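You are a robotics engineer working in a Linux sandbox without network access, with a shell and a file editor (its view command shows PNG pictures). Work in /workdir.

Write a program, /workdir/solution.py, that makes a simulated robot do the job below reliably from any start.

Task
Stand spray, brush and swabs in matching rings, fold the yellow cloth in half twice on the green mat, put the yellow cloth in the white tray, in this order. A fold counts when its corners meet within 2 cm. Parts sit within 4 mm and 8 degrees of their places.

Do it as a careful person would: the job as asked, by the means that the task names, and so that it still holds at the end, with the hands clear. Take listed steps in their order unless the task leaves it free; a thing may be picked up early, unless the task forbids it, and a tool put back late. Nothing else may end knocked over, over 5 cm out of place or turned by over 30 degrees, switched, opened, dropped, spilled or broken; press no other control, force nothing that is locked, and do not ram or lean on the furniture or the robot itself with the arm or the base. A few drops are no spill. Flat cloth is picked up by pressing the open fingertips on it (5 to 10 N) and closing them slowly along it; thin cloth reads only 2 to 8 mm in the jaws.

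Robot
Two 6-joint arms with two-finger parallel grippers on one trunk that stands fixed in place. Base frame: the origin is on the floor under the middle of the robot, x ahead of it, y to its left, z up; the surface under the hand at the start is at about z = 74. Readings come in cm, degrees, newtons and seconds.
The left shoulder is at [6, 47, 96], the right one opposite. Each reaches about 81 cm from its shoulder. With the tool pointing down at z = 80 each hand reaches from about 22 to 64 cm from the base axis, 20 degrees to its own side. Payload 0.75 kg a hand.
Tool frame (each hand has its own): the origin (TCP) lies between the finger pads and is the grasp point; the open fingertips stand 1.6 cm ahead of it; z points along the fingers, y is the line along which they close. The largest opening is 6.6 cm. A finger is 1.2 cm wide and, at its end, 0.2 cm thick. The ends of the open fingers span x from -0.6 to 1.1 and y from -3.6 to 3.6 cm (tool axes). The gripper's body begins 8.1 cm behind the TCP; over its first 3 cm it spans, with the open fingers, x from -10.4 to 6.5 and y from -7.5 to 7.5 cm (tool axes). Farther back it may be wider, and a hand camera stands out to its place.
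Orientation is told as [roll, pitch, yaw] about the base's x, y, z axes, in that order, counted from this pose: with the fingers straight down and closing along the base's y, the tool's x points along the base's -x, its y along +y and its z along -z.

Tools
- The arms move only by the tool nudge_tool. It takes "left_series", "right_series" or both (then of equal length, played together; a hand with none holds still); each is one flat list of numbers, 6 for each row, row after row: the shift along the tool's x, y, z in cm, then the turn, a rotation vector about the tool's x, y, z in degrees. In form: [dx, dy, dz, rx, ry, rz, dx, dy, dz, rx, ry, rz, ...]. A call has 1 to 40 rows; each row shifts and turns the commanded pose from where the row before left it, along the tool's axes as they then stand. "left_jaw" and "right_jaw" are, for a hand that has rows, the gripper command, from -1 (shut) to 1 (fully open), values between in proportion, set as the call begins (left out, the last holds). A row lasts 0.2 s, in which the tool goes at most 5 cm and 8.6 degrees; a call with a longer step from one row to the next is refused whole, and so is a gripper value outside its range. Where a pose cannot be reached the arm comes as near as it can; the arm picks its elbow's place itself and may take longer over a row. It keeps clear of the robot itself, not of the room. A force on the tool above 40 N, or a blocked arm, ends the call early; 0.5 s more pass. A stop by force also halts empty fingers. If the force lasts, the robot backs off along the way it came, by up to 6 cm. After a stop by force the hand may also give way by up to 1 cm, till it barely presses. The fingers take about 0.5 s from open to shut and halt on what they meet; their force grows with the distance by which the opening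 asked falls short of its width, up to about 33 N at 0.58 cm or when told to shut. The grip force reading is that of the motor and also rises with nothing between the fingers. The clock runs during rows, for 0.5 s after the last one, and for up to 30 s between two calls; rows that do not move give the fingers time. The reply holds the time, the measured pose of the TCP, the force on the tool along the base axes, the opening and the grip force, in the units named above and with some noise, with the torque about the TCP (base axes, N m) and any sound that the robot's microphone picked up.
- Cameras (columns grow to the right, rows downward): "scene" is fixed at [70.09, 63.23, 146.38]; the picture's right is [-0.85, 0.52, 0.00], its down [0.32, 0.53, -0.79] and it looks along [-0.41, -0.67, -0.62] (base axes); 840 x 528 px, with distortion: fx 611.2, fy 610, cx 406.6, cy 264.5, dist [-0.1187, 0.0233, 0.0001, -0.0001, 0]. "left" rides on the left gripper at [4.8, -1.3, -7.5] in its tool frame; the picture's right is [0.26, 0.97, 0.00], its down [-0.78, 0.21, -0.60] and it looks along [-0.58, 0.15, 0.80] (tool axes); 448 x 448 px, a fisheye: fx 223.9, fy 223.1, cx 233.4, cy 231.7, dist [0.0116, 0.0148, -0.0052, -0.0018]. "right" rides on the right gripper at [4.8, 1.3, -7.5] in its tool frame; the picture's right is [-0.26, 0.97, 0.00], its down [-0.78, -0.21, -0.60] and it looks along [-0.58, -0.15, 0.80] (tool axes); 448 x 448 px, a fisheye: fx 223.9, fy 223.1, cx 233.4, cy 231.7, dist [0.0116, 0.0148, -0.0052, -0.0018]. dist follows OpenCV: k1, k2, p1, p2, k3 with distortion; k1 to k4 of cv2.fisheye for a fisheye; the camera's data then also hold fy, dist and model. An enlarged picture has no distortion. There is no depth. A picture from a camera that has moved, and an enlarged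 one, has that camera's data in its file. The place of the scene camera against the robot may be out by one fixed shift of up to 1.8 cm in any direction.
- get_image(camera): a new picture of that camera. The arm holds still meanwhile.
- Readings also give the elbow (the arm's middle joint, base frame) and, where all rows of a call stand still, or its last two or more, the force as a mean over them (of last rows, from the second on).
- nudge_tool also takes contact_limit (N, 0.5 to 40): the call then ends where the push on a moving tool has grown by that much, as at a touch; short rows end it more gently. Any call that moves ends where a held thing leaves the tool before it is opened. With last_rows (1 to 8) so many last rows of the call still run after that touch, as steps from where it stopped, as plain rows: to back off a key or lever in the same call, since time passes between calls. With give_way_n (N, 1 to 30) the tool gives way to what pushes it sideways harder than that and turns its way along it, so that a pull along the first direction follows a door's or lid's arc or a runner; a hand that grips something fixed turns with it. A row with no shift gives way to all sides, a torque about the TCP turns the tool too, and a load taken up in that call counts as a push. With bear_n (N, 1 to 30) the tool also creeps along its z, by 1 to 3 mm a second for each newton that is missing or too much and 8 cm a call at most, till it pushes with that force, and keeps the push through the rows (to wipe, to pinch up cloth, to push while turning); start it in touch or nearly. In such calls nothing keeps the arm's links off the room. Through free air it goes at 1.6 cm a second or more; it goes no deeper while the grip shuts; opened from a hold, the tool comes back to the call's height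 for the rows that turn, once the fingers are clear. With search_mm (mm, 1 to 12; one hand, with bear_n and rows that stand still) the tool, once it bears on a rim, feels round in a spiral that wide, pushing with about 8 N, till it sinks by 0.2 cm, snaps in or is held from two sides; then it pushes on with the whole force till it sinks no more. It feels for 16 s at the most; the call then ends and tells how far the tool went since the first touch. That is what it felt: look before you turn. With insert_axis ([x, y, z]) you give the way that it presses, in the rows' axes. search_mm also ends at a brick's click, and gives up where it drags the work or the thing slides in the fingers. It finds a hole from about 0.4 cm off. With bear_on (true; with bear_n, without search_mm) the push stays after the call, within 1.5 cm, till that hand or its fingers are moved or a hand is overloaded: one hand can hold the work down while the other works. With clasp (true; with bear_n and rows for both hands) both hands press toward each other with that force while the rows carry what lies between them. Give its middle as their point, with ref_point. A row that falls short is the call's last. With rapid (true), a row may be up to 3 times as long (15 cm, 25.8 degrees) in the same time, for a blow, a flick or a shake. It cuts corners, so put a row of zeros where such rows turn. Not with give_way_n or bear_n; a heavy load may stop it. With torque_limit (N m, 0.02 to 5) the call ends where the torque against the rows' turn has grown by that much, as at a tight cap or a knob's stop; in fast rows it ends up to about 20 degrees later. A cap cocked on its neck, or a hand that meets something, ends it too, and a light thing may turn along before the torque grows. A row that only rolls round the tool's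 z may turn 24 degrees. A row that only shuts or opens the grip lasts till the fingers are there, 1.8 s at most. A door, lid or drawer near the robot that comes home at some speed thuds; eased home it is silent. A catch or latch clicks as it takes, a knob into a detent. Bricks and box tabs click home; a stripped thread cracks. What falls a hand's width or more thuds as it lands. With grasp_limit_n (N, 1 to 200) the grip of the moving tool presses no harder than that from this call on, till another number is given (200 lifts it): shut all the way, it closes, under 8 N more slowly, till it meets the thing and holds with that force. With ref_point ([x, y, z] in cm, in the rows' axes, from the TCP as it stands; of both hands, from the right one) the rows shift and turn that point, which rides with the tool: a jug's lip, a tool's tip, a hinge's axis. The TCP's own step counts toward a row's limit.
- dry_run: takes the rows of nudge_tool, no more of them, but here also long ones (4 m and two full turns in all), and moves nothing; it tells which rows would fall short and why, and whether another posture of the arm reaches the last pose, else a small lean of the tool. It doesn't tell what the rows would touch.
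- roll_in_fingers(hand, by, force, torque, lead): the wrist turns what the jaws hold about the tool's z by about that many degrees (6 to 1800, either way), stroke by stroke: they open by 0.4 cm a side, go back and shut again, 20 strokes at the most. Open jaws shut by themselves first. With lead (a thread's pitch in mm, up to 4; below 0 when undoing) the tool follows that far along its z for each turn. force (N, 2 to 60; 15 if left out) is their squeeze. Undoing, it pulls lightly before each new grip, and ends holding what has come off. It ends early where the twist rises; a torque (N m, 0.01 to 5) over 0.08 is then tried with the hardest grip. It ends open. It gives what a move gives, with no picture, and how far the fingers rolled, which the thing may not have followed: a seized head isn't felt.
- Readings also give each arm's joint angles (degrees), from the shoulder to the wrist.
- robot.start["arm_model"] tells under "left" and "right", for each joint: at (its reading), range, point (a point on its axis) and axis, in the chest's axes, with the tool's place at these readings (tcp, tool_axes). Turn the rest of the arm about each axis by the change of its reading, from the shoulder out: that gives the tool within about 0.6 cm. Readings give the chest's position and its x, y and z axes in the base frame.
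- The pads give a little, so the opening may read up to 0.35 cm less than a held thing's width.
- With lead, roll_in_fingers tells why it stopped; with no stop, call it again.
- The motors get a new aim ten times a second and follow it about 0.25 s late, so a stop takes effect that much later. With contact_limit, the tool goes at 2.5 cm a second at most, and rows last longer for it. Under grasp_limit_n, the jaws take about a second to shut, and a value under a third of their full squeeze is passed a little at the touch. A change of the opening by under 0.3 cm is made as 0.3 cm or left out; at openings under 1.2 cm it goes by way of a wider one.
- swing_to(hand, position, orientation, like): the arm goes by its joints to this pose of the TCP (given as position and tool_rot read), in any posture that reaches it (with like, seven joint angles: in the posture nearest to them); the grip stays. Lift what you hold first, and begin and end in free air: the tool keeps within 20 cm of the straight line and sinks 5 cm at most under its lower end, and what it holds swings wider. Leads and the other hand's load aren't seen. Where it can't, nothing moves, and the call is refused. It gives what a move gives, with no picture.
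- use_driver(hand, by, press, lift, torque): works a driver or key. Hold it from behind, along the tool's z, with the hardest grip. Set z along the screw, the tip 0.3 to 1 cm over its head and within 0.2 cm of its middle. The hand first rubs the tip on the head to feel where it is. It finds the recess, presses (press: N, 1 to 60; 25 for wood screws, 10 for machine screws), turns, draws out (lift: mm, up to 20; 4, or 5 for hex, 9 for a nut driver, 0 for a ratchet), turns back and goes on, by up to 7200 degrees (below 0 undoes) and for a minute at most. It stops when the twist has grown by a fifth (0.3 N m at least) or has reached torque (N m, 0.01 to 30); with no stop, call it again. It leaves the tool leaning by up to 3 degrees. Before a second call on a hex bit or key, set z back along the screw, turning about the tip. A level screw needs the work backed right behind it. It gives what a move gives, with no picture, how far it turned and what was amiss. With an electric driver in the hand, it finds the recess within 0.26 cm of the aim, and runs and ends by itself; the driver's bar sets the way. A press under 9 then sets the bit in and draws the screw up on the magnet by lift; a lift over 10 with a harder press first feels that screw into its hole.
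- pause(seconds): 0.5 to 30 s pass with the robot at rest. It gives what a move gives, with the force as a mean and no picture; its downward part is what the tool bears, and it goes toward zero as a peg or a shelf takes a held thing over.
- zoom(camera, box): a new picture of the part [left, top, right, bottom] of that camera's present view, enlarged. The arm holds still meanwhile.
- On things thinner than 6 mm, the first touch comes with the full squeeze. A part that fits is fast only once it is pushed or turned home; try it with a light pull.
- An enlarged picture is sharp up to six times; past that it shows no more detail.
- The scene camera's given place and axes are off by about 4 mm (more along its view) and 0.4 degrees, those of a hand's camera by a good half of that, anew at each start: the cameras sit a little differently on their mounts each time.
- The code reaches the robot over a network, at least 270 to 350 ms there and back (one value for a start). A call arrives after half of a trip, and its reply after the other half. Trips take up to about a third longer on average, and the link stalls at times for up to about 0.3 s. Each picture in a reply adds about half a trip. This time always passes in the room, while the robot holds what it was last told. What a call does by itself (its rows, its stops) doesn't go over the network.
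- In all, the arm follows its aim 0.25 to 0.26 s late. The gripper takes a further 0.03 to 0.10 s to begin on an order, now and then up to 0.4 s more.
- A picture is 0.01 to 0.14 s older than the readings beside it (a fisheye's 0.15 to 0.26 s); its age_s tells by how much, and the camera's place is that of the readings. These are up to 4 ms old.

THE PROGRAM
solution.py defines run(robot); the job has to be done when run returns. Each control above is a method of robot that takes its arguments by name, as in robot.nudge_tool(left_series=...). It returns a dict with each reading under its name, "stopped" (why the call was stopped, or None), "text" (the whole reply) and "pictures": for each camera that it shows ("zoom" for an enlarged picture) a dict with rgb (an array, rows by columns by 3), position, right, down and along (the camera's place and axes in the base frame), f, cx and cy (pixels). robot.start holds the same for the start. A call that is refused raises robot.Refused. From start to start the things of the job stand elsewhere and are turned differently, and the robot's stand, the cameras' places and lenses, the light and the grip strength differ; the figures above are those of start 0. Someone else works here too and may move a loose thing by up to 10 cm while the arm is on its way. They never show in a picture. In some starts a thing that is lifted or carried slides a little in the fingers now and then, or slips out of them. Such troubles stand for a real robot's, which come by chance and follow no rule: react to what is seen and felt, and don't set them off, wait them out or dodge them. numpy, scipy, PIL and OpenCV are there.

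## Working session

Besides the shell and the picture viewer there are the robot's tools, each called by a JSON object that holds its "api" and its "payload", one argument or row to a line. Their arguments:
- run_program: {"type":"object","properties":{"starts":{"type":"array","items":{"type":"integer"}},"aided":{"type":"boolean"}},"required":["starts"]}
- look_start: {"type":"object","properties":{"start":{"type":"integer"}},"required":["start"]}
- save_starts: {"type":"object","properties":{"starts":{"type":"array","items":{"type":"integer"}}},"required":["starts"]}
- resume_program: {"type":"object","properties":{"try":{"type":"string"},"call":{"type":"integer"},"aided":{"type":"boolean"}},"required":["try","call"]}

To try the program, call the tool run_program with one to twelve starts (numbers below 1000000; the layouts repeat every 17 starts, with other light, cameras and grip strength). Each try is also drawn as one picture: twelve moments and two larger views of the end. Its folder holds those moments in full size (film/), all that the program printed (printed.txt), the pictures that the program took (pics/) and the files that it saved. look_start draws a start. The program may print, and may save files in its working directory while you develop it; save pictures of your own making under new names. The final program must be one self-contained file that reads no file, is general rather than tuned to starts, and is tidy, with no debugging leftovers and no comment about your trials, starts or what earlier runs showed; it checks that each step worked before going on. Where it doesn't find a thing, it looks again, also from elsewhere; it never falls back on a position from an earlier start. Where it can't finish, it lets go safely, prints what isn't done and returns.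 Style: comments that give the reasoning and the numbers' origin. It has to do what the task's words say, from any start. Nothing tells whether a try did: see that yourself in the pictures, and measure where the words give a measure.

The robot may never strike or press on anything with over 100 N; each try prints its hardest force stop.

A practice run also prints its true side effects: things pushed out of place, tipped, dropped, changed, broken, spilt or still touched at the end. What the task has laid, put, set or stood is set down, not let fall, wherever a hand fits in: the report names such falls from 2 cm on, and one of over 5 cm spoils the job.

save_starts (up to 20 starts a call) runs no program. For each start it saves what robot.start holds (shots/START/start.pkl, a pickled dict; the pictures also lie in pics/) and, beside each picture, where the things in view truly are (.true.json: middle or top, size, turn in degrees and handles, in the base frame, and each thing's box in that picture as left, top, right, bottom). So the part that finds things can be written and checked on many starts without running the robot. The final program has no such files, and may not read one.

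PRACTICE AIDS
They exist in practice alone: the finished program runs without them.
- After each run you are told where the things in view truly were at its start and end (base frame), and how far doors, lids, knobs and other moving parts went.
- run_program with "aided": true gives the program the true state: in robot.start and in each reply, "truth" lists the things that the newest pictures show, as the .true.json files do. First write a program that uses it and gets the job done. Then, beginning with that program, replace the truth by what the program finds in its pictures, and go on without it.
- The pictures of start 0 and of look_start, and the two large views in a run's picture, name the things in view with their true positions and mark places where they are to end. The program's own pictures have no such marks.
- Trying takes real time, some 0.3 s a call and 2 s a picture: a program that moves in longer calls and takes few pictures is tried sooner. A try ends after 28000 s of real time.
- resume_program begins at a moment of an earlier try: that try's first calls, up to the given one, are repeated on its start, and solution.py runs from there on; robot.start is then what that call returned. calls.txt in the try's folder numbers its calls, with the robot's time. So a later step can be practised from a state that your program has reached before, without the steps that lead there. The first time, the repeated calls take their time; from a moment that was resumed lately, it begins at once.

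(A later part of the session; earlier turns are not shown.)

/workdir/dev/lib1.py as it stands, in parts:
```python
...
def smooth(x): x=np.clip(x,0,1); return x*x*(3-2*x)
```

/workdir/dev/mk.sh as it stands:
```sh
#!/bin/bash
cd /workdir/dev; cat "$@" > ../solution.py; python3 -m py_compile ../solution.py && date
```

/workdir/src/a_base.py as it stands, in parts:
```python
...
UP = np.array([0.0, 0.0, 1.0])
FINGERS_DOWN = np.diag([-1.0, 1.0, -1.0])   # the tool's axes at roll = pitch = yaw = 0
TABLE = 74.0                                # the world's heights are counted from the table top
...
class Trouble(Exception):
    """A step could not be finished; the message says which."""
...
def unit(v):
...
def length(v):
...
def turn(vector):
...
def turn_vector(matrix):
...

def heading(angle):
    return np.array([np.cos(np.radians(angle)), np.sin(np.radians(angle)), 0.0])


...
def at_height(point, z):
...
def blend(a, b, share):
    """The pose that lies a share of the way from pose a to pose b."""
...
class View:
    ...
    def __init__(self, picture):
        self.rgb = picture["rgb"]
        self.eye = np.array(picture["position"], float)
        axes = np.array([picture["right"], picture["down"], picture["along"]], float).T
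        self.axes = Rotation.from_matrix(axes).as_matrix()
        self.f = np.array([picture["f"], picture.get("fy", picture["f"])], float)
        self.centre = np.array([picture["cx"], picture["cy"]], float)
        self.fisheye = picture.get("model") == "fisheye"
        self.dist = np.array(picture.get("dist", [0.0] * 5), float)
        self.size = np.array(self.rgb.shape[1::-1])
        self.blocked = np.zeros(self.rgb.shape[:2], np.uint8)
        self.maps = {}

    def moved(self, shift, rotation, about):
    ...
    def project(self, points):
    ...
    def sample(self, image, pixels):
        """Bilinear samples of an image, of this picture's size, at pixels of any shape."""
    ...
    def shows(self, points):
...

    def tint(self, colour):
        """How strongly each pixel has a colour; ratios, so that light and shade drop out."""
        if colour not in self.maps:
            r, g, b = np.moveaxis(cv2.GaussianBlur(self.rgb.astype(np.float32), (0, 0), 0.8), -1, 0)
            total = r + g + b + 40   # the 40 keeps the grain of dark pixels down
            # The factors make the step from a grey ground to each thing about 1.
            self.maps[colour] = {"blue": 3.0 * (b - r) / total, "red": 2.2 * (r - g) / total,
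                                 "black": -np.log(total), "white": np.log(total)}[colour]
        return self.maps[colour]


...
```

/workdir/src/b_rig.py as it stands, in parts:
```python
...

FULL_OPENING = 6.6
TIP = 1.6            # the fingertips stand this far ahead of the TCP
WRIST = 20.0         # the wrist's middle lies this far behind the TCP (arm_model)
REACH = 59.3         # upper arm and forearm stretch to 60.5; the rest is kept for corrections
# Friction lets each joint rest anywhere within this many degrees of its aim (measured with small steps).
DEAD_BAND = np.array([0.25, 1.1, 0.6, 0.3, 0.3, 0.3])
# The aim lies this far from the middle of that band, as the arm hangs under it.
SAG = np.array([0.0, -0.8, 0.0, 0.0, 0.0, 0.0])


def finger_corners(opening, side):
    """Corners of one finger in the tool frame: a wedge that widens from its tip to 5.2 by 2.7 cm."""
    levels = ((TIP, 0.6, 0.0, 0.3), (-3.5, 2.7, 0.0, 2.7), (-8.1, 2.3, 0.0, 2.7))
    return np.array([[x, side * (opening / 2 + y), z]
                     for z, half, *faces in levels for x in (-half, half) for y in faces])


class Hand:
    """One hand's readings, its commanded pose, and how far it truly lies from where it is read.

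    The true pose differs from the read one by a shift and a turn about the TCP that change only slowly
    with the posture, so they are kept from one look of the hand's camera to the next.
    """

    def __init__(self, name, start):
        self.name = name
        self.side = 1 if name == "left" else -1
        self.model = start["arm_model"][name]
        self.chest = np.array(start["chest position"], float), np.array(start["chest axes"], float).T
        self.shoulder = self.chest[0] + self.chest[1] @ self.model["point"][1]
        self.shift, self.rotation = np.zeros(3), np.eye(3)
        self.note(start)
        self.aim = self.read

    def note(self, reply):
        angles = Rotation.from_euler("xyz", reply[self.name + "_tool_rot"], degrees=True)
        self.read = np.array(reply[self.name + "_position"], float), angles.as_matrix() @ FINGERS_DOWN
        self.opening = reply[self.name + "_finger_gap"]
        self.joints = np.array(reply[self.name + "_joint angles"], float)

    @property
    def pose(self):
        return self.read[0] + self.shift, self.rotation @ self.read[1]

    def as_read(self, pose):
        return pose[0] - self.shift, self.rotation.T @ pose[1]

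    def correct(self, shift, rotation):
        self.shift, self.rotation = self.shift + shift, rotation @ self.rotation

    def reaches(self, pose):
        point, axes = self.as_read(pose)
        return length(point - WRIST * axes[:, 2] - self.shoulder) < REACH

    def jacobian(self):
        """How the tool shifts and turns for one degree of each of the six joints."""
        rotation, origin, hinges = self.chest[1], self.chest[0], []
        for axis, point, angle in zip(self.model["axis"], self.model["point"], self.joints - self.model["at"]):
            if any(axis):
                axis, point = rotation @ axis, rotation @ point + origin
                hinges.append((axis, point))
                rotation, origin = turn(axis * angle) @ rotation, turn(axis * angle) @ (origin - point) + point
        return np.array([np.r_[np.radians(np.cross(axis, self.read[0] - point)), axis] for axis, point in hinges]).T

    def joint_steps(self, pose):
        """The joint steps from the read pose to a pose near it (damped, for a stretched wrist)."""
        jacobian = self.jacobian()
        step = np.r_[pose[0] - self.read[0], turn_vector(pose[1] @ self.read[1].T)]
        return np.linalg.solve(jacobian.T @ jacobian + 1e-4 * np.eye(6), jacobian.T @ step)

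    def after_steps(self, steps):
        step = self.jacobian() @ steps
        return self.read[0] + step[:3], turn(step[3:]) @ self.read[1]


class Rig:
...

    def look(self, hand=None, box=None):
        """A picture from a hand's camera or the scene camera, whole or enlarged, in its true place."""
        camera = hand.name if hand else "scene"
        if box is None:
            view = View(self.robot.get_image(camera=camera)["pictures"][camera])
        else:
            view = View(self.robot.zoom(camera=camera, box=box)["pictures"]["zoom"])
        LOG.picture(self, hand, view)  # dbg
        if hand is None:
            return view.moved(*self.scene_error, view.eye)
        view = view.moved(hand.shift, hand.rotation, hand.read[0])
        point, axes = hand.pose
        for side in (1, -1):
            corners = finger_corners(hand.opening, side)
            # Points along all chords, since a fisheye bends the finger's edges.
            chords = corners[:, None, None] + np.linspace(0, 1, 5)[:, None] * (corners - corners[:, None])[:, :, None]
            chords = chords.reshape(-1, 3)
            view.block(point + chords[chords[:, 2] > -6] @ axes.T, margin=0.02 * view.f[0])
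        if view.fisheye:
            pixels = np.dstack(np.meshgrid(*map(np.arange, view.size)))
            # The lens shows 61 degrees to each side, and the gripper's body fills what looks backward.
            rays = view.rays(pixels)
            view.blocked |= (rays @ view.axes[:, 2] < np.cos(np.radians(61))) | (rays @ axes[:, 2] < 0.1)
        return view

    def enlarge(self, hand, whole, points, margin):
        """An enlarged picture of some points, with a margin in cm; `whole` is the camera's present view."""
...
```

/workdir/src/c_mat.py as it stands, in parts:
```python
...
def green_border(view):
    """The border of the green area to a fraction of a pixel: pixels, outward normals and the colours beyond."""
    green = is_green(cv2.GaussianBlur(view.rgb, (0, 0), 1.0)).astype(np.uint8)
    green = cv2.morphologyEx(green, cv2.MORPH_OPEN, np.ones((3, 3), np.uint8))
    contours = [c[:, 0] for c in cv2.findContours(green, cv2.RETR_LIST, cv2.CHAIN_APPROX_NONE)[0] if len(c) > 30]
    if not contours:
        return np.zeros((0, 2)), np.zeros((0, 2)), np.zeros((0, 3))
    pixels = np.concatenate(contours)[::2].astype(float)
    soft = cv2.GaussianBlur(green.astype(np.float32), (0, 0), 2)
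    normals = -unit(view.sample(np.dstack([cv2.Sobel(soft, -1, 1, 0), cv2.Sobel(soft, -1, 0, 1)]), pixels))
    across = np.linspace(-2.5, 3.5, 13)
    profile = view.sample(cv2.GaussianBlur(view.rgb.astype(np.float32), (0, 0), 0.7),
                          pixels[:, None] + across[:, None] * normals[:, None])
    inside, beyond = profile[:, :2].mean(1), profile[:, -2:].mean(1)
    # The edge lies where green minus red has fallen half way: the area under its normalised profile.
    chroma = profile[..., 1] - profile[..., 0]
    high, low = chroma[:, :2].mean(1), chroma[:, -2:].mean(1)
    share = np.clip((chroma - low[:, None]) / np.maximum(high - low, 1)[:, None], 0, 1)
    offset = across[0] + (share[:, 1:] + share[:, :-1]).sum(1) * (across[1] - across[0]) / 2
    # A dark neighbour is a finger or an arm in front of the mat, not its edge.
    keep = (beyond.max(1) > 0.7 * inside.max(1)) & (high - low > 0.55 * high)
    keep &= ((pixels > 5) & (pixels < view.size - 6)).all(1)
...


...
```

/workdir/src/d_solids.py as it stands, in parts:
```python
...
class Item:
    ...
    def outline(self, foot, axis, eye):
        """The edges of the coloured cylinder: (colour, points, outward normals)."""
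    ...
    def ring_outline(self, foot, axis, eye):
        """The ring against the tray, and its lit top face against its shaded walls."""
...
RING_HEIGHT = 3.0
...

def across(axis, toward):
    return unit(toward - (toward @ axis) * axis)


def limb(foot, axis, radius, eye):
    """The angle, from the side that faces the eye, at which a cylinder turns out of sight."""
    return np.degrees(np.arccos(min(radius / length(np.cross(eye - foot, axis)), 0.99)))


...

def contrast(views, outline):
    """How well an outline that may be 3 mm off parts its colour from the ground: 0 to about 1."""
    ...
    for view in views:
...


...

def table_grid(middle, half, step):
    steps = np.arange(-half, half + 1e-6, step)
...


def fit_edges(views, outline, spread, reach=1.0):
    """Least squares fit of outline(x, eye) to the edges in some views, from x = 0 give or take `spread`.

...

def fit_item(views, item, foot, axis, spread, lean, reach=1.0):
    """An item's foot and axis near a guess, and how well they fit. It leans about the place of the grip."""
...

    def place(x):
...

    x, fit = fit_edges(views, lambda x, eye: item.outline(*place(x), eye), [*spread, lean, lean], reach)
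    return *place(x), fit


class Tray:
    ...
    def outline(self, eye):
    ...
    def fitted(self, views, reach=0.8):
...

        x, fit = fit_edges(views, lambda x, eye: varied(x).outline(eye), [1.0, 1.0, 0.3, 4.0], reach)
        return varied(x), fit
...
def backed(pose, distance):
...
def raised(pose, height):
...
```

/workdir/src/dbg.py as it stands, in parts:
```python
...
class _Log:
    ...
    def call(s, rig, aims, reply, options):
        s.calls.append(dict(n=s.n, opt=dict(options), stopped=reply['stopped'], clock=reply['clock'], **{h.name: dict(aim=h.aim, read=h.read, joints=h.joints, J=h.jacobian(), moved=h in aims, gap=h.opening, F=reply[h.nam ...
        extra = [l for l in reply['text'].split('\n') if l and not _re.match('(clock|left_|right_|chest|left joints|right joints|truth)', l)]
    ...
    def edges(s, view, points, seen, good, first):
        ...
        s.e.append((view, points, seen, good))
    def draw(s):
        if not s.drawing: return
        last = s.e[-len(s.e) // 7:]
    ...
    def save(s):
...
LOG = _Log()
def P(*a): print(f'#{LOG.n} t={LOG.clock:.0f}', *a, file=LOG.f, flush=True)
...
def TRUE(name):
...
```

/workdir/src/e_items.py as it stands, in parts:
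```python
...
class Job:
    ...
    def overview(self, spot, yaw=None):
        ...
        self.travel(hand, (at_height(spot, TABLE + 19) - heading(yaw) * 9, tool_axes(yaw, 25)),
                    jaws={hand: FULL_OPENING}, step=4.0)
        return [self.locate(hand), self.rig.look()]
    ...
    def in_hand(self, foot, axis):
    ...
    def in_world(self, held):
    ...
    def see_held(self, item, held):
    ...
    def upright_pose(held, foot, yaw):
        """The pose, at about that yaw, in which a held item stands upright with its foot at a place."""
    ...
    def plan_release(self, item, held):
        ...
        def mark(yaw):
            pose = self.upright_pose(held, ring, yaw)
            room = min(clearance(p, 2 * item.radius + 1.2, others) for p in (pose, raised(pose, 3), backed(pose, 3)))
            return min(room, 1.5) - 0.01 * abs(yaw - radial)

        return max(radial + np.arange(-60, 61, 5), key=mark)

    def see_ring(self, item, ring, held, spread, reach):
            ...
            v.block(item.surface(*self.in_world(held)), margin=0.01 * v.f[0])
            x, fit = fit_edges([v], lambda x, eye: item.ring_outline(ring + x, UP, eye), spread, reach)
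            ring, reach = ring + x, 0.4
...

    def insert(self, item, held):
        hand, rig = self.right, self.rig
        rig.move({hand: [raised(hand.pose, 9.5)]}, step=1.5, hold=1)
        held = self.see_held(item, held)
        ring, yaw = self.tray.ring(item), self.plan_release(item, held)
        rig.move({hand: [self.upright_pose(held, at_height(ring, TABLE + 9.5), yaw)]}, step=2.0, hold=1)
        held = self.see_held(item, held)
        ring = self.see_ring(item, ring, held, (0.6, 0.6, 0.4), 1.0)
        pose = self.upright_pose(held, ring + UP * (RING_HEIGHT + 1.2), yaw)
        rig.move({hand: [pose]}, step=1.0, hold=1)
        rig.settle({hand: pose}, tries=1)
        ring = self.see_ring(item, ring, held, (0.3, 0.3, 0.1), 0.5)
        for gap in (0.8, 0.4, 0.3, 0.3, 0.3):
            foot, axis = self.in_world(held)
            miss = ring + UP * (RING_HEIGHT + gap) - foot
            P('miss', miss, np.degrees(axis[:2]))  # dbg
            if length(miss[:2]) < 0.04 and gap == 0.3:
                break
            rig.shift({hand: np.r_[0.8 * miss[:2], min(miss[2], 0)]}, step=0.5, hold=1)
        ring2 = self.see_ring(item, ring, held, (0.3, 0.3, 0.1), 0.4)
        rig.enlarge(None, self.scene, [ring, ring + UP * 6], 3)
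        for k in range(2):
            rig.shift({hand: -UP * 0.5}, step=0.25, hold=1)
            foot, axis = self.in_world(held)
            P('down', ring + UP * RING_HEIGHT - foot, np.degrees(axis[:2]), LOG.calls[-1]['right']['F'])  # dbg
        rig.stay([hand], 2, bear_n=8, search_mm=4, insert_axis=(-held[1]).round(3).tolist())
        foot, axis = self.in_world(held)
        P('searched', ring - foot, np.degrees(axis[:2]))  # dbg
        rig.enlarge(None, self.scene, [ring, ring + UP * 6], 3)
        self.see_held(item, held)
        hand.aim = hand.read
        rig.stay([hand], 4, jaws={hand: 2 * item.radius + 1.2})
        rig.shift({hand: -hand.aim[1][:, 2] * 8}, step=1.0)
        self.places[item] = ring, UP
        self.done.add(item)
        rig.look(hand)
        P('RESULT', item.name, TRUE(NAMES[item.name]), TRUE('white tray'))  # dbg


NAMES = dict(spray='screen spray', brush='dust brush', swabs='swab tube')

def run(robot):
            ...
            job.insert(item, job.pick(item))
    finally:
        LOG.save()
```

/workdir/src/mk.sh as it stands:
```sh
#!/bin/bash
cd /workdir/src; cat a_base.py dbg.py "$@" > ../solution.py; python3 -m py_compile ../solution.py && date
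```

View /tmp/a.png

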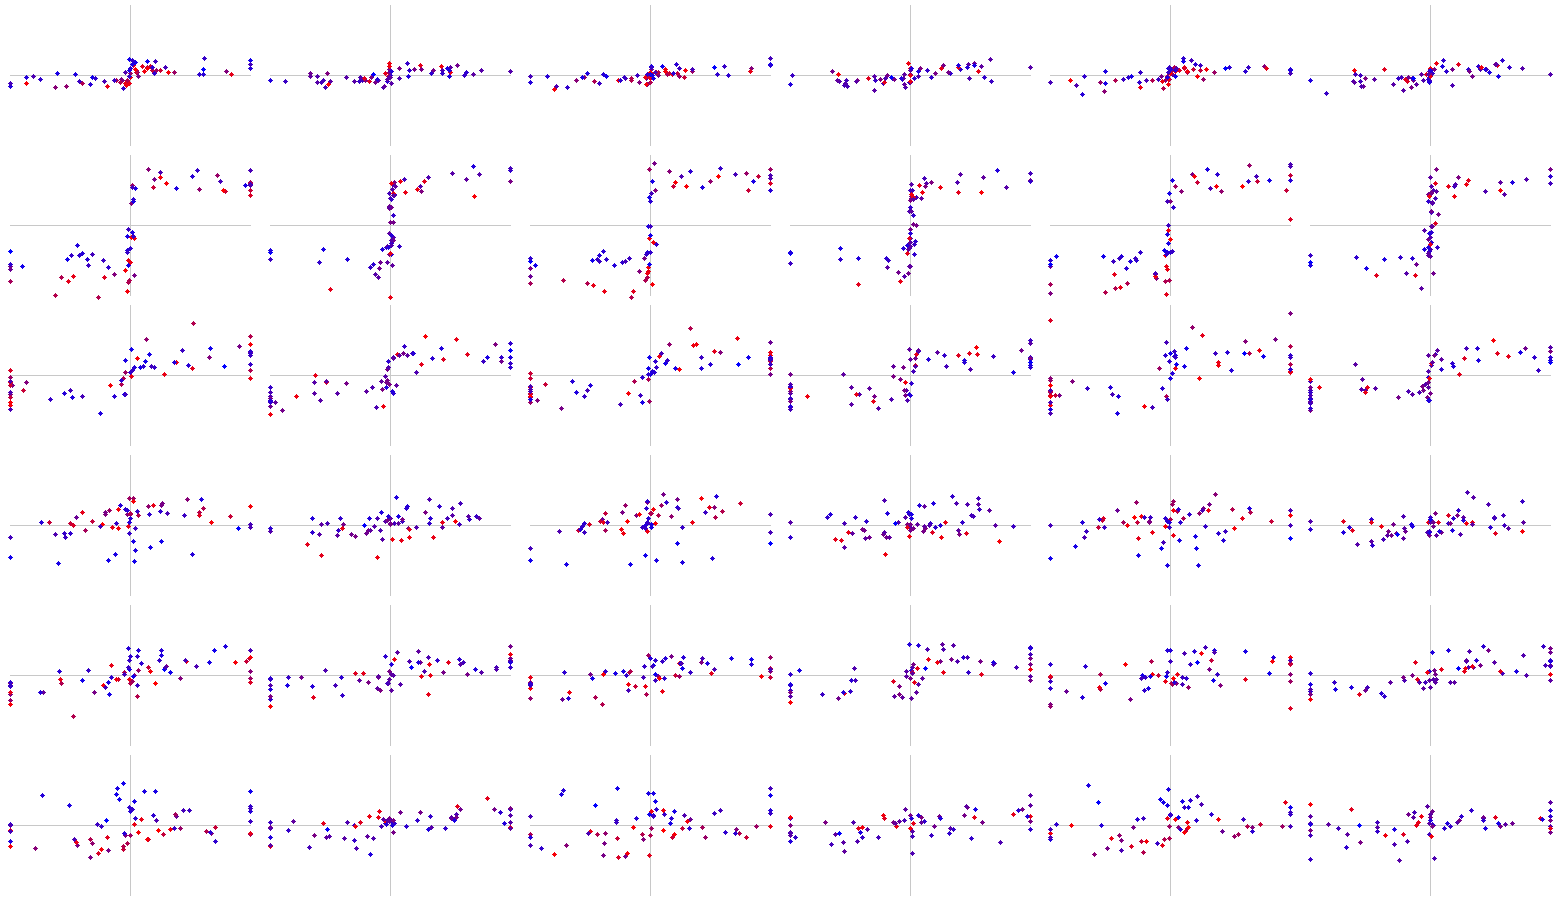

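```bash
cd /workdir/src; python3 - <<'E'
s=open('b_rig.py').read()
a=s.index('FULL_OPENING'); b=s.index('def finger_corners')
s=s[:a]+'''FULL_OPENING = 6.6
TIP = 1.6            # the fingertips stand this far ahead of the TCP
# Friction lets each joint rest anywhere within so many degrees of its aim (measured with small steps).
DEAD_BAND = np.array([0.14, 1.05, 0.42, 0.12, 0.23, 0.12])
SAG = 0.033          # degrees that the shoulder hangs lower for each further cm of reach (measured)


'''+s[b:]
a=s.index('class Hand'); b=s.index('    def look(self')
s=s[:a]+'''class Hand:
    """One hand: its readings, its arm's geometry, and how far it truly lies from where it is read.

    The true pose differs from the read one by a shift and a turn about the TCP that change only slowly
    with the posture, so they are kept from one look of the hand's camera to the next.
    """

    def __init__(self, name, start):
        self.name = name
        self.side = 1 if name == "left" else -1
        model = start["arm_model"][name]
        chain = np.array([model["point"][k] for k in (1, 3, 5)] + [model["tcp"]], float)
        self.shoulder = start["chest position"] + chain[0] @ start["chest axes"]
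        self.upper_arm, self.forearm, self.wrist_to_tcp = length(np.diff(chain, axis=0))
        self.shift, self.rotation = np.zeros(3), np.eye(3)
        self.slack = np.zeros(6)   # where each joint's aim lies in its dead band
        self.note(start)
        self.anchor()

    def note(self, reply):
        angles = Rotation.from_euler("xyz", reply[self.name + "_tool_rot"], degrees=True)
        self.read = np.array(reply[self.name + "_position"], float), angles.as_matrix() @ FINGERS_DOWN
        self.opening = reply[self.name + "_finger_gap"]

    @property
    def pose(self):
        return self.read[0] + self.shift, self.rotation @ self.read[1]

    def as_read(self, pose):
        return pose[0] - self.shift, self.rotation.T @ pose[1]

    def correct(self, shift, rotation):
        self.shift, self.rotation = self.shift + shift, rotation @ self.rotation

    def elbow_and_wrist(self, read):
        wrist = read[0] - self.wrist_to_tcp * read[1][:, 2]
        span = wrist - self.shoulder
        along = (length(span) + (self.upper_arm ** 2 - self.forearm ** 2) / length(span)) / 2
        rise = np.sqrt(max(self.upper_arm ** 2 - along ** 2, 4.0))
        return self.shoulder + along * unit(span) + rise * across(unit(span), UP), wrist

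    def reaches(self, pose):
        """Within reach with 1.2 cm to spare, and with the wrist bent: a straight one spins the forearm."""
        read = self.as_read(pose)
        elbow, wrist = self.elbow_and_wrist(read)
        return (length(wrist - self.shoulder) < self.upper_arm + self.forearm - 1.2
                and unit(wrist - elbow) @ read[1][:, 2] < np.cos(np.radians(20)))

    def jacobian(self, read):
        """How the tool shifts and turns for one degree of each of the six joints."""
        elbow, wrist = self.elbow_and_wrist(read)
        hinge, forearm, tool = unit(np.cross(UP, wrist - self.shoulder)), unit(wrist - elbow), read[1][:, 2]
        axes = np.array([UP, hinge, hinge, forearm, unit(np.cross(forearm, tool)), tool])
        pivots = np.array([self.shoulder, self.shoulder, elbow, wrist, wrist, wrist])
        return np.c_[np.radians(np.cross(axes, read[0] - pivots)), axes].T

    def joint_steps(self, start, end):
        """The joints' steps between two near poses (damped, for a stretched arm)."""
        jacobian = self.jacobian(end)
        step = np.r_[end[0] - start[0], turn_vector(end[1] @ start[1].T)]
        return np.linalg.solve(jacobian.T @ jacobian + 1e-4 * np.eye(6), jacobian.T @ step)

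    def aim_for(self, read):
        """The command under which the arm, with its present slack, rests at a pose."""
        lag = self.slack.copy()
        lag[1] -= SAG * (length((read[0] - self.shoulder)[:2]) - 30)
        step = self.jacobian(read) @ lag
        return read[0] + step[:3], turn(step[3:]) @ read[1]

    def lead(self, start, end):
        """The command for a short step: each joint that has to move is aimed across its dead band first."""
        # The factor lets a step of a tenth of the band ask for all of it, yet ignores the readings' noise.
        self.slack = np.clip(self.slack + 20 * self.joint_steps(start, end), -DEAD_BAND, DEAD_BAND)
        return self.aim_for(end)

    def anchor(self):
        """Count further steps from where the hand has got to."""
        self.aim = self.aim_for(self.read)


def steps_between(starts, ends, step, angle):
    """Several hands' moves, cut into as many equal steps as the longest needs."""
    count = max(max(length(b[0] - a[0]) / step, length(turn_vector(b[1] @ a[1].T)) / angle, 1)
                for a, b in zip(starts, ends))
    count = int(np.ceil(count))
    return [[blend(a, b, (k + 1) / count) for a, b in zip(starts, ends)] for k in range(count)]


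class Rig:
    """The robot's controls, in true poses."""

    def __init__(self, robot):
        self.robot = robot
        self.left, self.right = self.hands = Hand("left", robot.start), Hand("right", robot.start)
        self.scene_error = np.zeros(3), np.eye(3)

    def play(self, hands, stages, jaws=None, hold=0, **options):
        """Lead the commanded poses through stages (one pose a hand). Returns why it was stopped, or None."""
        rows = []
        for stage in stages:
            for aims in steps_between([hand.aim for hand in hands], stage, 4.9, 8.4):   # the limits of a row
                rows.append([np.r_[(aim[0] - hand.aim[0]) @ hand.aim[1], turn_vector(hand.aim[1].T @ aim[1])]
                             for hand, aim in zip(hands, aims)])
                for hand, aim in zip(hands, aims):
                    hand.aim = aim
        rows = np.array(rows + [np.zeros((len(hands), 6))] * hold).round(4)
        for hand, opening in (jaws or {}).items():
            options[hand.name + "_jaw"] = float(np.clip(2 * opening / FULL_OPENING - 1, -1, 1))
        for first in range(0, len(rows), 40):
            series = {hand.name + "_series": rows[first:first + 40, k].ravel().tolist() for k, hand in enumerate(hands)}
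            reply = self.robot.nudge_tool(**series, **options)
            for hand in self.hands:
                hand.note(reply)
            LOG.call(self, hands, reply, options)  # dbg
            if reply["stopped"]:
                for hand in hands:
                    # A stop makes the measured pose the commanded one.
                    hand.aim, hand.slack = hand.read, np.zeros(6)
                break
        return reply["stopped"]

    def move(self, paths, step=3.0, pressing=False, **options):
        """Take hands through lists of true poses, `step` cm to a row of 0.2 s.

        With `pressing`, what a hand falls short is kept as a push, and the next move takes it back first.
        """
        hands = list(paths)
        last, stages = [hand.read for hand in hands], []
        for poses in zip(*paths.values()):
            for reads in steps_between(last, [hand.as_read(pose) for hand, pose in zip(hands, poses)], step, 6.5):
                stages.append([hand.lead(a, b) for hand, a, b in zip(hands, last, reads)])
                last = reads
        stopped = self.play(hands, stages, **options)
        if not (pressing or stopped):
            for hand in hands:
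                hand.anchor()
        return stopped

    def stay(self, hands, rows, **options):
        return self.play(hands, [[hand.aim for hand in hands]], hold=rows - 1, **options)

    def settle(self, poses, within=0.15, tries=2):
        """Work off what is left between the hands and their poses."""
        for _ in range(tries):
            off = {hand: [pose] for hand, pose in poses.items() if length(pose[0] - hand.pose[0]) > within}
            SHOWMISS(poses)  # dbg
            if off:
                self.move(off, step=1.0, hold=1)

'''+s[b:]
open('b_rig.py','w').write(s)

s=open('a_base.py').read()
s=s.replace('''def heading(angle):''','''def across(axis, toward):
    """The direction square to an axis that lies nearest to another direction."""
    return unit(toward - (toward @ axis) * axis)


def heading(angle):''')
a=s.index('    def tint(self'); b=s.index('def hsv')
s=s[:a]+'''    def colours(self, points):
        """The colours seen at some points, with the grain smoothed."""
        return self.sample(self.smooth, self.project(points))


'''+s[b:]
s=s.replace("        self.maps = {}\n","        self.smooth = cv2.GaussianBlur(self.rgb.astype(np.float32), (0, 0), 0.7)\n")
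open('a_base.py','w').write(s)

s=open('c_mat.py').read()
s=s.replace('''view.sample(cv2.GaussianBlur(view.rgb.astype(np.float32), (0, 0), 0.7),
                          pixels[:, None] + across[:, None] * normals[:, None])''','view.sample(view.smooth, pixels[:, None] + steps[:, None] * normals[:, None])')
s=s.replace("across = np.linspace","steps = np.linspace").replace("across[0]","steps[0]").replace("across[1]","steps[1]")
open('c_mat.py','w').write(s)

s=open('d_solids.py').read()
a=s.index('def across'); b=s.index('def limb'); s=s[:a]+s[b:]
a=s.index('def contrast'); b=s.index('def table_grid')
s=s[:a]+'''# Weights on red, green and blue that make the step from a grey ground to each colour about 1, once it is
# divided by the brightness. "white" is for a lit face beside a shaded one.
TINTS = {"blue": np.array([-3.0, 0, 3.0]), "red": np.array([2.2, -2.2, 0]), "black": -np.ones(3), "white": np.ones(3)}


def brightness(colours):
    return colours.sum(-1) + 40   # the 40 keeps the grain of dark pixels down


def contrast(views, outline):
    """How well an outline that may be 3 mm off parts its colour from the ground: 0 to about 1."""
    total, count = 0.0, 10.0   # an outline that is hardly seen gets no high mark
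    for view in views:
        for colour, points, normals in outline(view.eye):
            if colour != "white":
                inside, outside = view.colours(points - 0.35 * normals), view.colours(points + 0.35 * normals)
                step = (inside - outside) @ TINTS[colour] / brightness((inside + outside) / 2)
                seen = view.shows(points + 0.35 * normals)
                total += np.clip(step / 0.5, -0.5, 1)[seen].sum()
                count += seen.sum()
    return total / count


def coloured(views, colour, points):
    """Which points show a colour in some view."""
    found = np.zeros(points.shape[:-1], bool)
    for view in views:
        colours = view.colours(points)
        if colour == "black":   # no hue to go by: it is what is much darker than most of the picture
            match = brightness(colours) < 0.58 * np.median(brightness(view.smooth[view.blocked == 0]))
        else:
            match = colours @ TINTS[colour] > 0.5 * brightness(colours)
        found |= match & view.shows(points)
    return found


'''+s[b:]
a=s.index('def fit_edges'); b=s.index('def fit_item')
s=s[:a]+'''def nearest_edges(view, colour, points, normals, reach):
    """How far along its normal each point's edge lies, whether there is one, and the picture's grain in cm."""
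    pixel = length(points - view.eye).mean() / view.f[0]
    half, span = max(1.2 * pixel, reach / 8), max(reach, 2.5 * pixel)
    offsets = np.linspace(-span, span, 25)
    inside, outside = (view.colours(points[:, None] + (offsets + side * half)[:, None] * normals[:, None])
                       for side in (-1, 1))
    # From afar only a step toward the right colour counts. Close by, any sharp step does: gloss washes
    # the colour out at a cylinder's sides, and a thing in its ring has the same colour on both.
    steps = (inside - outside) @ TINTS[colour] if reach > 0.2 else 2.5 * length(inside - outside)
    steps /= brightness(inside.mean(1))[:, None]
    peak = np.argmax(steps * (1 - 0.35 * (offsets / span) ** 2), 1)
    height = steps[np.arange(len(points)), peak]
    mass = np.clip(steps - 0.6 * height[:, None], 0, None) + 1e-9
    mass *= np.abs(offsets - offsets[peak][:, None]) < 1.5 * half
    return mass @ offsets / mass.sum(1), (height > 0.1) & (peak > 0) & (peak < 24), pixel


def fit_edges(views, outline, spread, reach=1.0):
    """Least squares fit of outline(x, view) to the edges in some views, from x = 0 give or take `spread`.

    Returns x and the share of the visible outline that then lies on an edge.
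    """
    x, prior = np.zeros(len(spread)), np.diag(np.array(spread, float) ** -2)
    for limit in np.r_[np.geomspace(reach, 0.15, 5), 0.1, 0.1]:
        slopes, misses, weights, fits = [], [], [], []
        for view in views:
            varied = [outline(x + 1e-3 * step, view) for step in np.eye(len(x))]
            for part, (colour, points, normals) in enumerate(outline(x, view)):
                miss, found, pixel = nearest_edges(view, colour, points, normals, limit)
                seen = view.shows(points)
                noise = np.hypot(0.8 * pixel, 0.015)
                scale = max(limit / 4, noise)
                slopes.append(np.stack([((other[part][1] - points) * normals).sum(1) / 1e-3 for other in varied], 1))
                misses.append(miss)
                weights.append((found & seen) / (1 + (miss / scale) ** 2) ** 2 / noise ** 2)
                fits.append((found & (np.abs(miss) < 1.5 * scale))[seen])
                LOG.edges(view, points, seen, found & (np.abs(miss) < 1.5 * scale), limit == reach and part == 0 and view is views[0])  # dbg
        slopes, misses, weights, fits = map(np.concatenate, (slopes, misses, weights, fits))
        x = x + np.linalg.solve(slopes.T * weights @ slopes + prior, slopes.T @ (weights * misses) - prior @ x)
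    LOG.draw(slopes.T * weights @ slopes + prior)  # dbg
    return x, fits.sum() / max(len(fits), 20)


'''+s[b:]
s=s.replace("lambda x, eye: item.outline(*place(x), eye)","lambda x, view: item.outline(*place(x), view.eye)").replace("lambda x, eye: varied(x).outline(eye)","lambda x, view: varied(x).outline(view.eye)")
open('d_solids.py','w').write(s)

s=open('dbg.py').read()
s=s.replace("joints=h.joints, J=h.jacobian(),","joints=reply[h.name + '_joint angles'], slack=h.slack,").replace("def draw(s):\n","def draw(s, H):\n        s.cov = np.linalg.inv(H)\n")
s+='''def SHOWMISS(poses):
    P('  miss', *[x for h, p in poses.items() for x in (h.name[0], p[0] - h.pose[0], turn_vector(p[1] @ h.pose[1].T).round(1))])
'''
open('dbg.py','w').write(s)

s=open('e_items.py').read()
s=s.replace("lambda x, eye: item.ring_outline(ring + x, UP, eye)","lambda x, view: item.ring_outline(ring + x, UP, view.eye)")
s=s.replace('''            pose = self.upright_pose(held, ring, yaw)
            room =''','''            pose = self.upright_pose(held, ring, yaw)
            if not (hand.reaches(pose) and hand.reaches(raised(pose, 9))):
                return -np.inf
            room =''').replace("np.arange(-60, 61, 5), key=mark","np.arange(-70, 71, 5), key=mark")
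a=s.index('    def insert'); b=s.index("NAMES =")
s=s[:a]+'''    def insert(self, item, held):
        hand, rig = self.right, self.rig
        rig.move({hand: [raised(hand.pose, 9.5)]}, step=1.5, hold=1)
        held = self.see_held(item, held)
        ring, yaw = self.tray.ring(item), self.plan_release(item, held)
        P('release yaw', yaw)
        rig.move({hand: [self.upright_pose(held, at_height(ring, TABLE + 9.5), yaw)]}, step=2.0, hold=1)
        held = self.see_held(item, held)
        ring = self.see_ring(item, ring, held, (0.6, 0.6, 0.4), 1.0)
        for gap in (1.5, 0.7, 0.35):
            pose = self.upright_pose(held, ring + UP * (RING_HEIGHT + gap), yaw)
            rig.move({hand: [pose]}, step=0.8, hold=1)
            foot, axis = self.in_world(held)
            P('miss', gap, ring + UP * (RING_HEIGHT + gap) - foot, np.degrees(axis[:2]))  # dbg
            ring = self.see_ring(item, ring, held, (0.2, 0.2, 0.05), 0.4)
        for _ in range(4):
            foot, axis = self.in_world(held)
            miss = ring + UP * RING_HEIGHT - foot
            P('miss', miss, np.degrees(axis[:2]))  # dbg
            if length(miss[:2]) < 0.035:
                break
            rig.move({hand: [(hand.pose[0] + np.r_[miss[:2], 0], hand.pose[1])]}, hold=1)
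        close = rig.enlarge(hand, rig.look(hand), [ring + UP * 1.5, ring + UP * 6], item.rim + 0.4)
        side = rig.enlarge(None, self.scene, [ring, ring + UP * 6], 3)
        foot, axis = self.in_world(held)
        _pickle.dump((close, side, ring, foot, axis, hand.pose, hand.opening), open(f'hover_{item.name}.pkl', 'wb'))
        start = hand.pose
        for depth in (0.4, 0.8, 1.3, 2.2, 3.0, 3.6):
            goal = self.in_hand(foot, axis)
            rig.move({hand: [raised(start, -depth)]}, step=0.4, hold=1, pressing=True)
            f, a = self.in_world(held)
            P('down', depth, ring + UP * RING_HEIGHT - f, np.degrees(a[:2]), LOG.calls[-1]['right']['F'])  # dbg
            if hand.pose[0][2] - (start[0][2] - depth) > 0.55:
                break
        rig.enlarge(None, self.scene, [ring, ring + UP * 6], 3)
        self.see_held(item, held)
        rig.move({hand: [hand.pose]}, hold=1)
        if f[2] > ring[2] + 2.5:
            P('BLOCKED'); rig.move({hand: [raised(hand.pose, 2)]}); rig.stay([hand], 2, bear_n=1) if 0 else None
            raise Trouble('blocked')
        rig.stay([hand], 4, jaws={hand: 2 * item.radius + 1.4})
        rig.move({hand: [raised(backed(hand.pose, 2), 1), raised(backed(hand.pose, 8), 2)]}, step=1.0)
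        self.places[item] = ring, UP
        self.done.add(item)
        rig.look(hand)
        P('RESULT', item.name, TRUE(NAMES[item.name]), TRUE('white tray'))  # dbg


'''+s[b:]
s=s.replace("    finally:\n        LOG.save()","    except Trouble as e:\n        P('TROUBLE', e)\n    finally:\n        LOG.save()")
open('e_items.py','w').write(s)
E
./mk.sh b_rig.py c_mat.py d_solids.py e_items.py; cd ../dev; python3 t9.py
```

```text
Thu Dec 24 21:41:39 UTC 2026
0 [-0.03 -0.43 -0.17] 0.1 0.87 0.73 [-0.2  0. ] 0.72 [-0.2 -0.1] 0.75 [-0.3  0.4] 0.83 1.2
1 [ 0.03 -0.52 -0.26] -0.0 0.88 0.7 [ 0.  -0.2] 0.73 [-0.1  0. ] 0.74 [ 0.2 -1.6] 0.48 1.6
2 [-0.06 -0.45 -0.21] 0.1 0.87 0.75 [-0.2 -0.3] 0.8 [-0.3 -1.1] 0.56 [0.  0.5] 0.83 1.0
3 [-0.01 -0.24 -0.04] 2.1 0.43 0.66 [-0.2 -0.2] 0.53 [0.1 0.2] 0.4 [-0.1 -0.1] 0.83 1.0
4 [-0.07 -0.54 -0.09] 0.2 0.8 0.68 [-0.1 -0.1] 0.65 [-0.1 -0.2] 0.46 [ 0.  -0.9] 0.83 1.1
5 [-0.12  0.08 -0.2 ] 0.2 0.85 0.75 [-0.1  0.3] 0.64 [0.  0.1] 0.51 [-0.1 -0.1] 0.83 0.9
6 [-0.03 -0.35 -0.19] -0.2 0.9 0.71 [-0.1  0.4] 0.79 None 0.0 [0.  0.5] 0.83 1.0
7 [0.05 0.02 0.11] -0.3 0.88 0.69 [-0.3  0.3] 0.71 [-0.3  0. ] 0.7 [-0.1  0.4] 0.83 0.6
8 [-0.01 -0.23 -0.06] -0.0 0.9 0.64 [-0.3 -0.2] 0.59 [-0.2  0. ] 0.76 [-0.1  0.4] 0.83 0.8
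9 [-0.01 -0.21 -0.1 ] -0.2 0.92 0.67 [0.  0.2] 0.61 [ 0. -1.] 0.58 [0.  0.3] 0.82 0.7
10 [-0.09  0.19 -0.17] 0.4 0.81 0.69 [-0.1  0.5] 0.55 [-0.3  0.5] 0.53 [-0.2  0.3] 0.83 1.1
11 [ 0.06  0.17 -0.2 ] 2.2 0.42 0.64 [-0.2  0.1] 0.39 [0.1 0.6] 0.54 [-38.9  13.6] 0.82 0.7
12 [-0.05  0.21 -0.36] 0.3 0.72 0.72 [-0.3  0.1] 0.38 [-0.3  0.6] 0.53 [-0.1 -0.1] 0.83 0.8
13 [-0.01 -0.02  0.02] -0.2 0.88 0.7 [-0.1  0.4] 0.61 [-0.1  0.2] 0.68 [-0.1  0.6] 0.83 0.8
14 [-0.4  -1.23  0.03] -1.0 0.33 0.39 [0.  0.3] 0.61 [-0.3  0.1] 0.47 [-0.1  0. ] 0.82 0.8
15 [ 0.08  0.14 -0.16] 1.7 0.48 0.63 [ 0.  -0.5] 0.37 [ 0.  -0.1] 0.5 [-0.2  0.1] 0.83 0.8
16 [ 0.01 -0.08 -0.02] -0.1 0.92 0.71 [-0.2  0.1] 0.61 [-0.1  0.4] 0.76 [-0.1  0.6] 0.83 0.7
```

```bash
cd /workdir/src; python3 - <<'E'
s=open('d_solids.py').read()
s=s.replace("step = (inside - outside) @ TINTS[colour] / brightness((inside + outside) / 2)","step = tint(inside, colour) - tint(outside, colour)")
s=s.replace('''def contrast(views''','''def tint(colours, colour):
    return -np.log(brightness(colours)) if colour == "black" else colours @ TINTS[colour] / brightness(colours)


def contrast(views''')
s=s.replace("match = colours @ TINTS[colour] > 0.5 * brightness(colours)","match = tint(colours, colour) > 0.5")
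open('d_solids.py','w').write(s)
E
./mk.sh b_rig.py c_mat.py d_solids.py e_items.py
```

```text
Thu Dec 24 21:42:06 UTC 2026
```

{"api": "run_program", "payload": {
  "starts": [5,7,8,12],
  "aided": true
}}

```text
start 5: the program crashed; ended at 53 s after 43 calls; force stops 0; side effects: kit spray is still touched; picture: runs/012_start5/film.png
truly, at the start (base frame, cm): screen spray middle [72.9, -24.1, 79.6], turned 88.0 degrees; dust brush middle [60.4, -28.3, 78.2], turned -36.0 degrees; swab tube middle [61.7, -41.7, 78.0], turned 133.0 degrees; yellow cloth middle [48.7, -3.0, 74.3], its own corners [[29.2, 10.5, 74.3], [35.2, -21.3, 74.3], [67.0, -16.0, 74.3], [61.1, 15.8, 74.3]], 100% lying open; green mat top [47.3, -2.0, 74.2], turned 90.0 degrees; white tray top [39.1, -35.0, 74.4], turned 90.0 degrees; white tray middle [41.8, -35.0, 75.7], turned -90.0 degrees; battery cell middle [34.8, -53.0, 75.5], turned -90.0 degrees; battery cell middle [38.8, -53.0, 75.5], turned 90.0 degrees; battery cell middle [42.8, -53.0, 75.5], turned 90.0 degrees; battery cell middle [46.8, -53.0, 75.5], turned -90.0 degrees; cell rest middle [44.8, -53.0, 74.5], turned -90.0 degrees; battery cell middle [50.8, -53.0, 75.5], turned -90.0 degrees; battery cell middle [54.8, -53.0, 75.5], turned 90.0 degrees
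truly, at the end (base frame, cm): screen spray middle [51.8, -28.6, 83.3], turned 66.0 degrees; dust brush middle [60.4, -28.3, 78.2], turned -36.0 degrees; swab tube middle [61.7, -41.7, 78.0], turned 133.0 degrees; yellow cloth middle [48.7, -3.0, 74.3], its own corners [[29.2, 10.5, 74.3], [35.2, -21.3, 74.3], [67.0, -16.0, 74.3], [61.1, 15.8, 74.3]], 100% lying open; green mat top [47.3, -2.0, 74.2], turned 90.0 degrees; white tray top [39.1, -35.0, 74.4], turned 90.0 degrees; white tray middle [41.8, -35.0, 75.7], turned -90.0 degrees; battery cell middle [50.8, -53.0, 75.5], turned -90.0 degrees; battery cell middle [54.8, -53.0, 75.5], turned 90.0 degrees; battery cell middle [46.8, -53.0, 75.5], turned -90.0 degrees; cell rest middle [44.8, -53.0, 74.5], turned -90.0 degrees; battery cell middle [42.8, -53.0, 75.5], turned 90.0 degrees; battery cell middle [38.8, -53.0, 75.5], turned 90.0 degrees; battery cell middle [34.8, -53.0, 75.5], turned -90.0 degrees; port board middle [48.8, 48.8, 75.6], turned -90.0 degrees; loudspeaker middle [54.7, 48.8, 75.7], turned -90.0 degrees
Traceback (most recent call last):
  File "solution.py", line 1049, in run
    job.insert(item, job.pick(item))
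    ~~~~~~~~~~^^^^^^^^^^^^^^^^^^^^^^
  File "solution.py", line 1011, in insert
    _pickle.dump((close, side, ring, foot, axis, hand.pose, hand.opening), open(f'hover_{item.name}.pkl', 'wb'))
    ~~~~~~~~~~~~^^^^^^^^^^^^^^^^^^^^^^^^^^^^^^^^^^^^^^^^^^^^^^^^^^^^^^^^^^^^^^^^^^^^^^^^^^^^^^^^^^^^^^^^^^^^^^^^
_pickle.PicklingError: Can't pickle <class '<run_path>.View'>: import of module '<run_path>' failed

start 7: the program crashed; ended at 47 s after 40 calls; force stops 0; side effects: kit spray is still touched; picture: runs/012_start7/film.png
truly, at the start (base frame, cm): screen spray middle [67.1, -28.9, 79.6], turned -89.0 degrees; dust brush middle [61.1, -39.8, 78.2], turned 88.0 degrees; swab tube middle [60.5, -25.8, 78.0], turned -92.0 degrees; yellow cloth middle [49.2, 7.8, 74.3], its own corners [[32.6, 24.6, 74.3], [32.7, -7.7, 74.3], [65.0, -8.3, 74.3], [64.9, 24.0, 74.3]], 100% lying open; green mat top [47.3, 8.0, 74.2], turned 90.0 degrees; white tray top [39.1, -25.0, 74.4], turned 90.0 degrees; battery cell middle [34.8, -43.0, 75.5], turned -90.0 degrees; battery cell middle [38.8, -43.0, 75.5], turned 90.0 degrees; battery cell middle [42.8, -43.0, 75.5], turned 90.0 degrees; white tray middle [41.8, -25.0, 75.7], turned -90.0 degrees; battery cell middle [46.8, -43.0, 75.5], turned -90.0 degrees; cell rest middle [44.8, -43.0, 74.5], turned -90.0 degrees; battery cell middle [50.8, -43.0, 75.5], turned -90.0 degrees; battery cell middle [54.8, -43.0, 75.5], turned 90.0 degrees
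truly, at the end (base frame, cm): screen spray middle [51.9, -18.7, 83.3], turned -63.0 degrees; dust brush middle [61.1, -39.8, 78.2], turned 88.0 degrees; swab tube middle [60.5, -25.8, 78.0], turned -92.0 degrees; yellow cloth middle [49.2, 7.8, 74.3], its own corners [[32.6, 24.6, 74.3], [32.7, -7.7, 74.3], [65.0, -8.3, 74.3], [64.9, 24.0, 74.3]], 100% lying open; green mat top [47.3, 8.0, 74.2], turned 90.0 degrees; white tray top [39.1, -25.0, 74.4], turned 90.0 degrees; white tray middle [41.8, -25.0, 75.7], turned -90.0 degrees; battery cell middle [50.8, -43.0, 75.5], turned -90.0 degrees; battery cell middle [54.8, -43.0, 75.5], turned 90.0 degrees; battery cell middle [46.8, -43.0, 75.5], turned -90.0 degrees; cell rest middle [44.8, -43.0, 74.5], turned -90.0 degrees; battery cell middle [34.8, -43.0, 75.5], turned -90.0 degrees; port board middle [48.8, 58.8, 75.6], turned -90.0 degrees; loudspeaker middle [54.7, 58.8, 75.7], turned -90.0 degrees; phone battery middle [48.7, 65.4, 75.7], turned -90.0 degrees; module rest middle [53.3, 63.0, 74.7], turned -90.0 degrees
Traceback (most recent call last):
  File "solution.py", line 1049, in run
    job.insert(item, job.pick(item))
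    ~~~~~~~~~~^^^^^^^^^^^^^^^^^^^^^^
  File "solution.py", line 1011, in insert
    _pickle.dump((close, side, ring, foot, axis, hand.pose, hand.opening), open(f'hover_{item.name}.pkl', 'wb'))
    ~~~~~~~~~~~~^^^^^^^^^^^^^^^^^^^^^^^^^^^^^^^^^^^^^^^^^^^^^^^^^^^^^^^^^^^^^^^^^^^^^^^^^^^^^^^^^^^^^^^^^^^^^^^^
_pickle.PicklingError: Can't pickle <class '<run_path>.View'>: import of module '<run_path>' failed

start 8: the program crashed; ended at 43 s after 38 calls; force stops 0; side effects: kit spray is still touched; picture: runs/012_start8/film.png
truly, at the start (base frame, cm): screen spray middle [59.1, -27.2, 79.6], turned 175.0 degrees; dust brush middle [71.4, -20.6, 78.2], turned 16.0 degrees; swab tube middle [63.7, -17.4, 78.0], turned 33.0 degrees; yellow cloth middle [46.0, 5.9, 74.3], its own corners [[28.0, 21.3, 74.3], [30.7, -10.9, 74.3], [62.9, -8.9, 74.3], [60.3, 23.3, 74.3]], 100% lying open; green mat top [47.3, 8.0, 74.2], turned 90.0 degrees; white tray top [39.1, -25.0, 74.4], turned 90.0 degrees; battery cell middle [46.8, -43.0, 75.5], turned -90.0 degrees; battery cell middle [42.8, -43.0, 75.5], turned 90.0 degrees; battery cell middle [50.8, -43.0, 75.5], turned -90.0 degrees; battery cell middle [38.8, -43.0, 75.5], turned 90.0 degrees; cell rest middle [44.8, -43.0, 74.5], turned -90.0 degrees; battery cell middle [54.8, -43.0, 75.5], turned 90.0 degrees; white tray middle [41.8, -25.0, 75.7], turned -90.0 degrees; battery cell middle [34.8, -43.0, 75.5], turned -90.0 degrees; lower battery shell middle [44.8, -64.0, 74.6], turned -90.0 degrees; upper battery shell middle [56.3, -64.0, 74.7], turned -90.0 degrees
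truly, at the end (base frame, cm): screen spray middle [51.9, -18.6, 83.4], turned -173.0 degrees; dust brush middle [71.4, -20.6, 78.2], turned 16.0 degrees; swab tube middle [63.7, -17.4, 78.0], turned 33.0 degrees; yellow cloth middle [46.0, 5.9, 74.3], its own corners [[28.0, 21.3, 74.3], [30.7, -10.9, 74.3], [62.9, -8.9, 74.3], [60.3, 23.3, 74.3]], 100% lying open; green mat top [47.3, 8.0, 74.2], turned 90.0 degrees; white tray top [39.1, -25.0, 74.4], turned 90.0 degrees; white tray middle [41.8, -25.0, 75.7], turned -90.0 degrees; battery cell middle [54.8, -43.0, 75.5], turned 90.0 degrees; cell rest middle [44.8, -43.0, 74.5], turned -90.0 degrees; battery cell middle [38.8, -43.0, 75.5], turned 90.0 degrees; battery cell middle [34.8, -43.0, 75.5], turned -90.0 degrees; port board middle [48.8, 58.8, 75.6], turned -90.0 degrees; loudspeaker middle [54.7, 58.8, 75.7], turned -90.0 degrees; phone battery middle [48.7, 65.4, 75.7], turned -90.0 degrees; module rest middle [53.3, 63.0, 74.7], turned -90.0 degrees; link strip middle [59.3, 63.4, 75.6], turned -90.0 degrees
Traceback (most recent call last):
  File "solution.py", line 1049, in run
    job.insert(item, job.pick(item))
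    ~~~~~~~~~~^^^^^^^^^^^^^^^^^^^^^^
  File "solution.py", line 1011, in insert
    _pickle.dump((close, side, ring, foot, axis, hand.pose, hand.opening), open(f'hover_{item.name}.pkl', 'wb'))
    ~~~~~~~~~~~~^^^^^^^^^^^^^^^^^^^^^^^^^^^^^^^^^^^^^^^^^^^^^^^^^^^^^^^^^^^^^^^^^^^^^^^^^^^^^^^^^^^^^^^^^^^^^^^^
_pickle.PicklingError: Can't pickle <class '<run_path>.View'>: import of module '<run_path>' failed

start 12: the program crashed; ended at 50 s after 42 calls; force stops 0; side effects: kit spray is still touched; picture: runs/012_start12/film.png
truly, at the start (base frame, cm): screen spray middle [67.5, -30.7, 79.6], turned 66.0 degrees; dust brush middle [62.3, -31.6, 78.2], turned 88.0 degrees; swab tube middle [62.9, -17.7, 78.0], turned 175.0 degrees; yellow cloth middle [49.0, 7.6, 74.3], its own corners [[30.0, 21.7, 74.3], [34.9, -10.2, 74.3], [66.9, -5.9, 74.3], [62.0, 26.0, 74.3]], 100% lying open; green mat top [47.3, 8.0, 74.2], turned 90.0 degrees; white tray top [39.1, -25.0, 74.4], turned 90.0 degrees; minus contact middle [35.6, -83.1, 75.5], turned -90.0 degrees; bridge contact middle [42.2, -83.1, 75.5], turned -90.0 degrees; contact rest middle [44.8, -85.5, 74.5], turned -90.0 degrees; lower battery shell middle [44.8, -64.0, 74.6], turned -90.0 degrees; white tray middle [41.8, -25.0, 75.7], turned -90.0 degrees
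truly, at the end (base frame, cm): screen spray middle [52.0, -18.6, 83.3], turned 79.0 degrees; dust brush middle [62.3, -31.6, 78.2], turned 88.0 degrees; swab tube middle [62.9, -17.7, 78.0], turned 175.0 degrees; yellow cloth middle [49.0, 7.6, 74.3], its own corners [[30.0, 21.7, 74.3], [34.9, -10.2, 74.3], [66.9, -5.9, 74.3], [62.0, 26.0, 74.3]], 100% lying open; green mat top [47.3, 8.0, 74.2], turned 90.0 degrees; white tray top [39.1, -25.0, 74.4], turned 90.0 degrees; white tray middle [41.8, -25.0, 75.7], turned -90.0 degrees; battery cell middle [50.8, -43.0, 75.5], turned -90.0 degrees; battery cell middle [54.8, -43.0, 75.5], turned 90.0 degrees; battery cell middle [46.8, -43.0, 75.5], turned -90.0 degrees; cell rest middle [44.8, -43.0, 74.5], turned -90.0 degrees; battery cell middle [42.8, -43.0, 75.5], turned 90.0 degrees; battery cell middle [38.8, -43.0, 75.5], turned 90.0 degrees; battery cell middle [34.8, -43.0, 75.5], turned -90.0 degrees; port board middle [48.8, 58.8, 75.6], turned -90.0 degrees; loudspeaker middle [54.7, 58.8, 75.7], turned -90.0 degrees
Traceback (most recent call last):
  File "solution.py", line 1049, in run
    job.insert(item, job.pick(item))
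    ~~~~~~~~~~^^^^^^^^^^^^^^^^^^^^^^
  File "solution.py", line 1011, in insert
    _pickle.dump((close, side, ring, foot, axis, hand.pose, hand.opening), open(f'hover_{item.name}.pkl', 'wb'))
    ~~~~~~~~~~~~^^^^^^^^^^^^^^^^^^^^^^^^^^^^^^^^^^^^^^^^^^^^^^^^^^^^^^^^^^^^^^^^^^^^^^^^^^^^^^^^^^^^^^^^^^^^^^^^
_pickle.PicklingError: Can't pickle <class '<run_path>.View'>: import of module '<run_path>' failed
```

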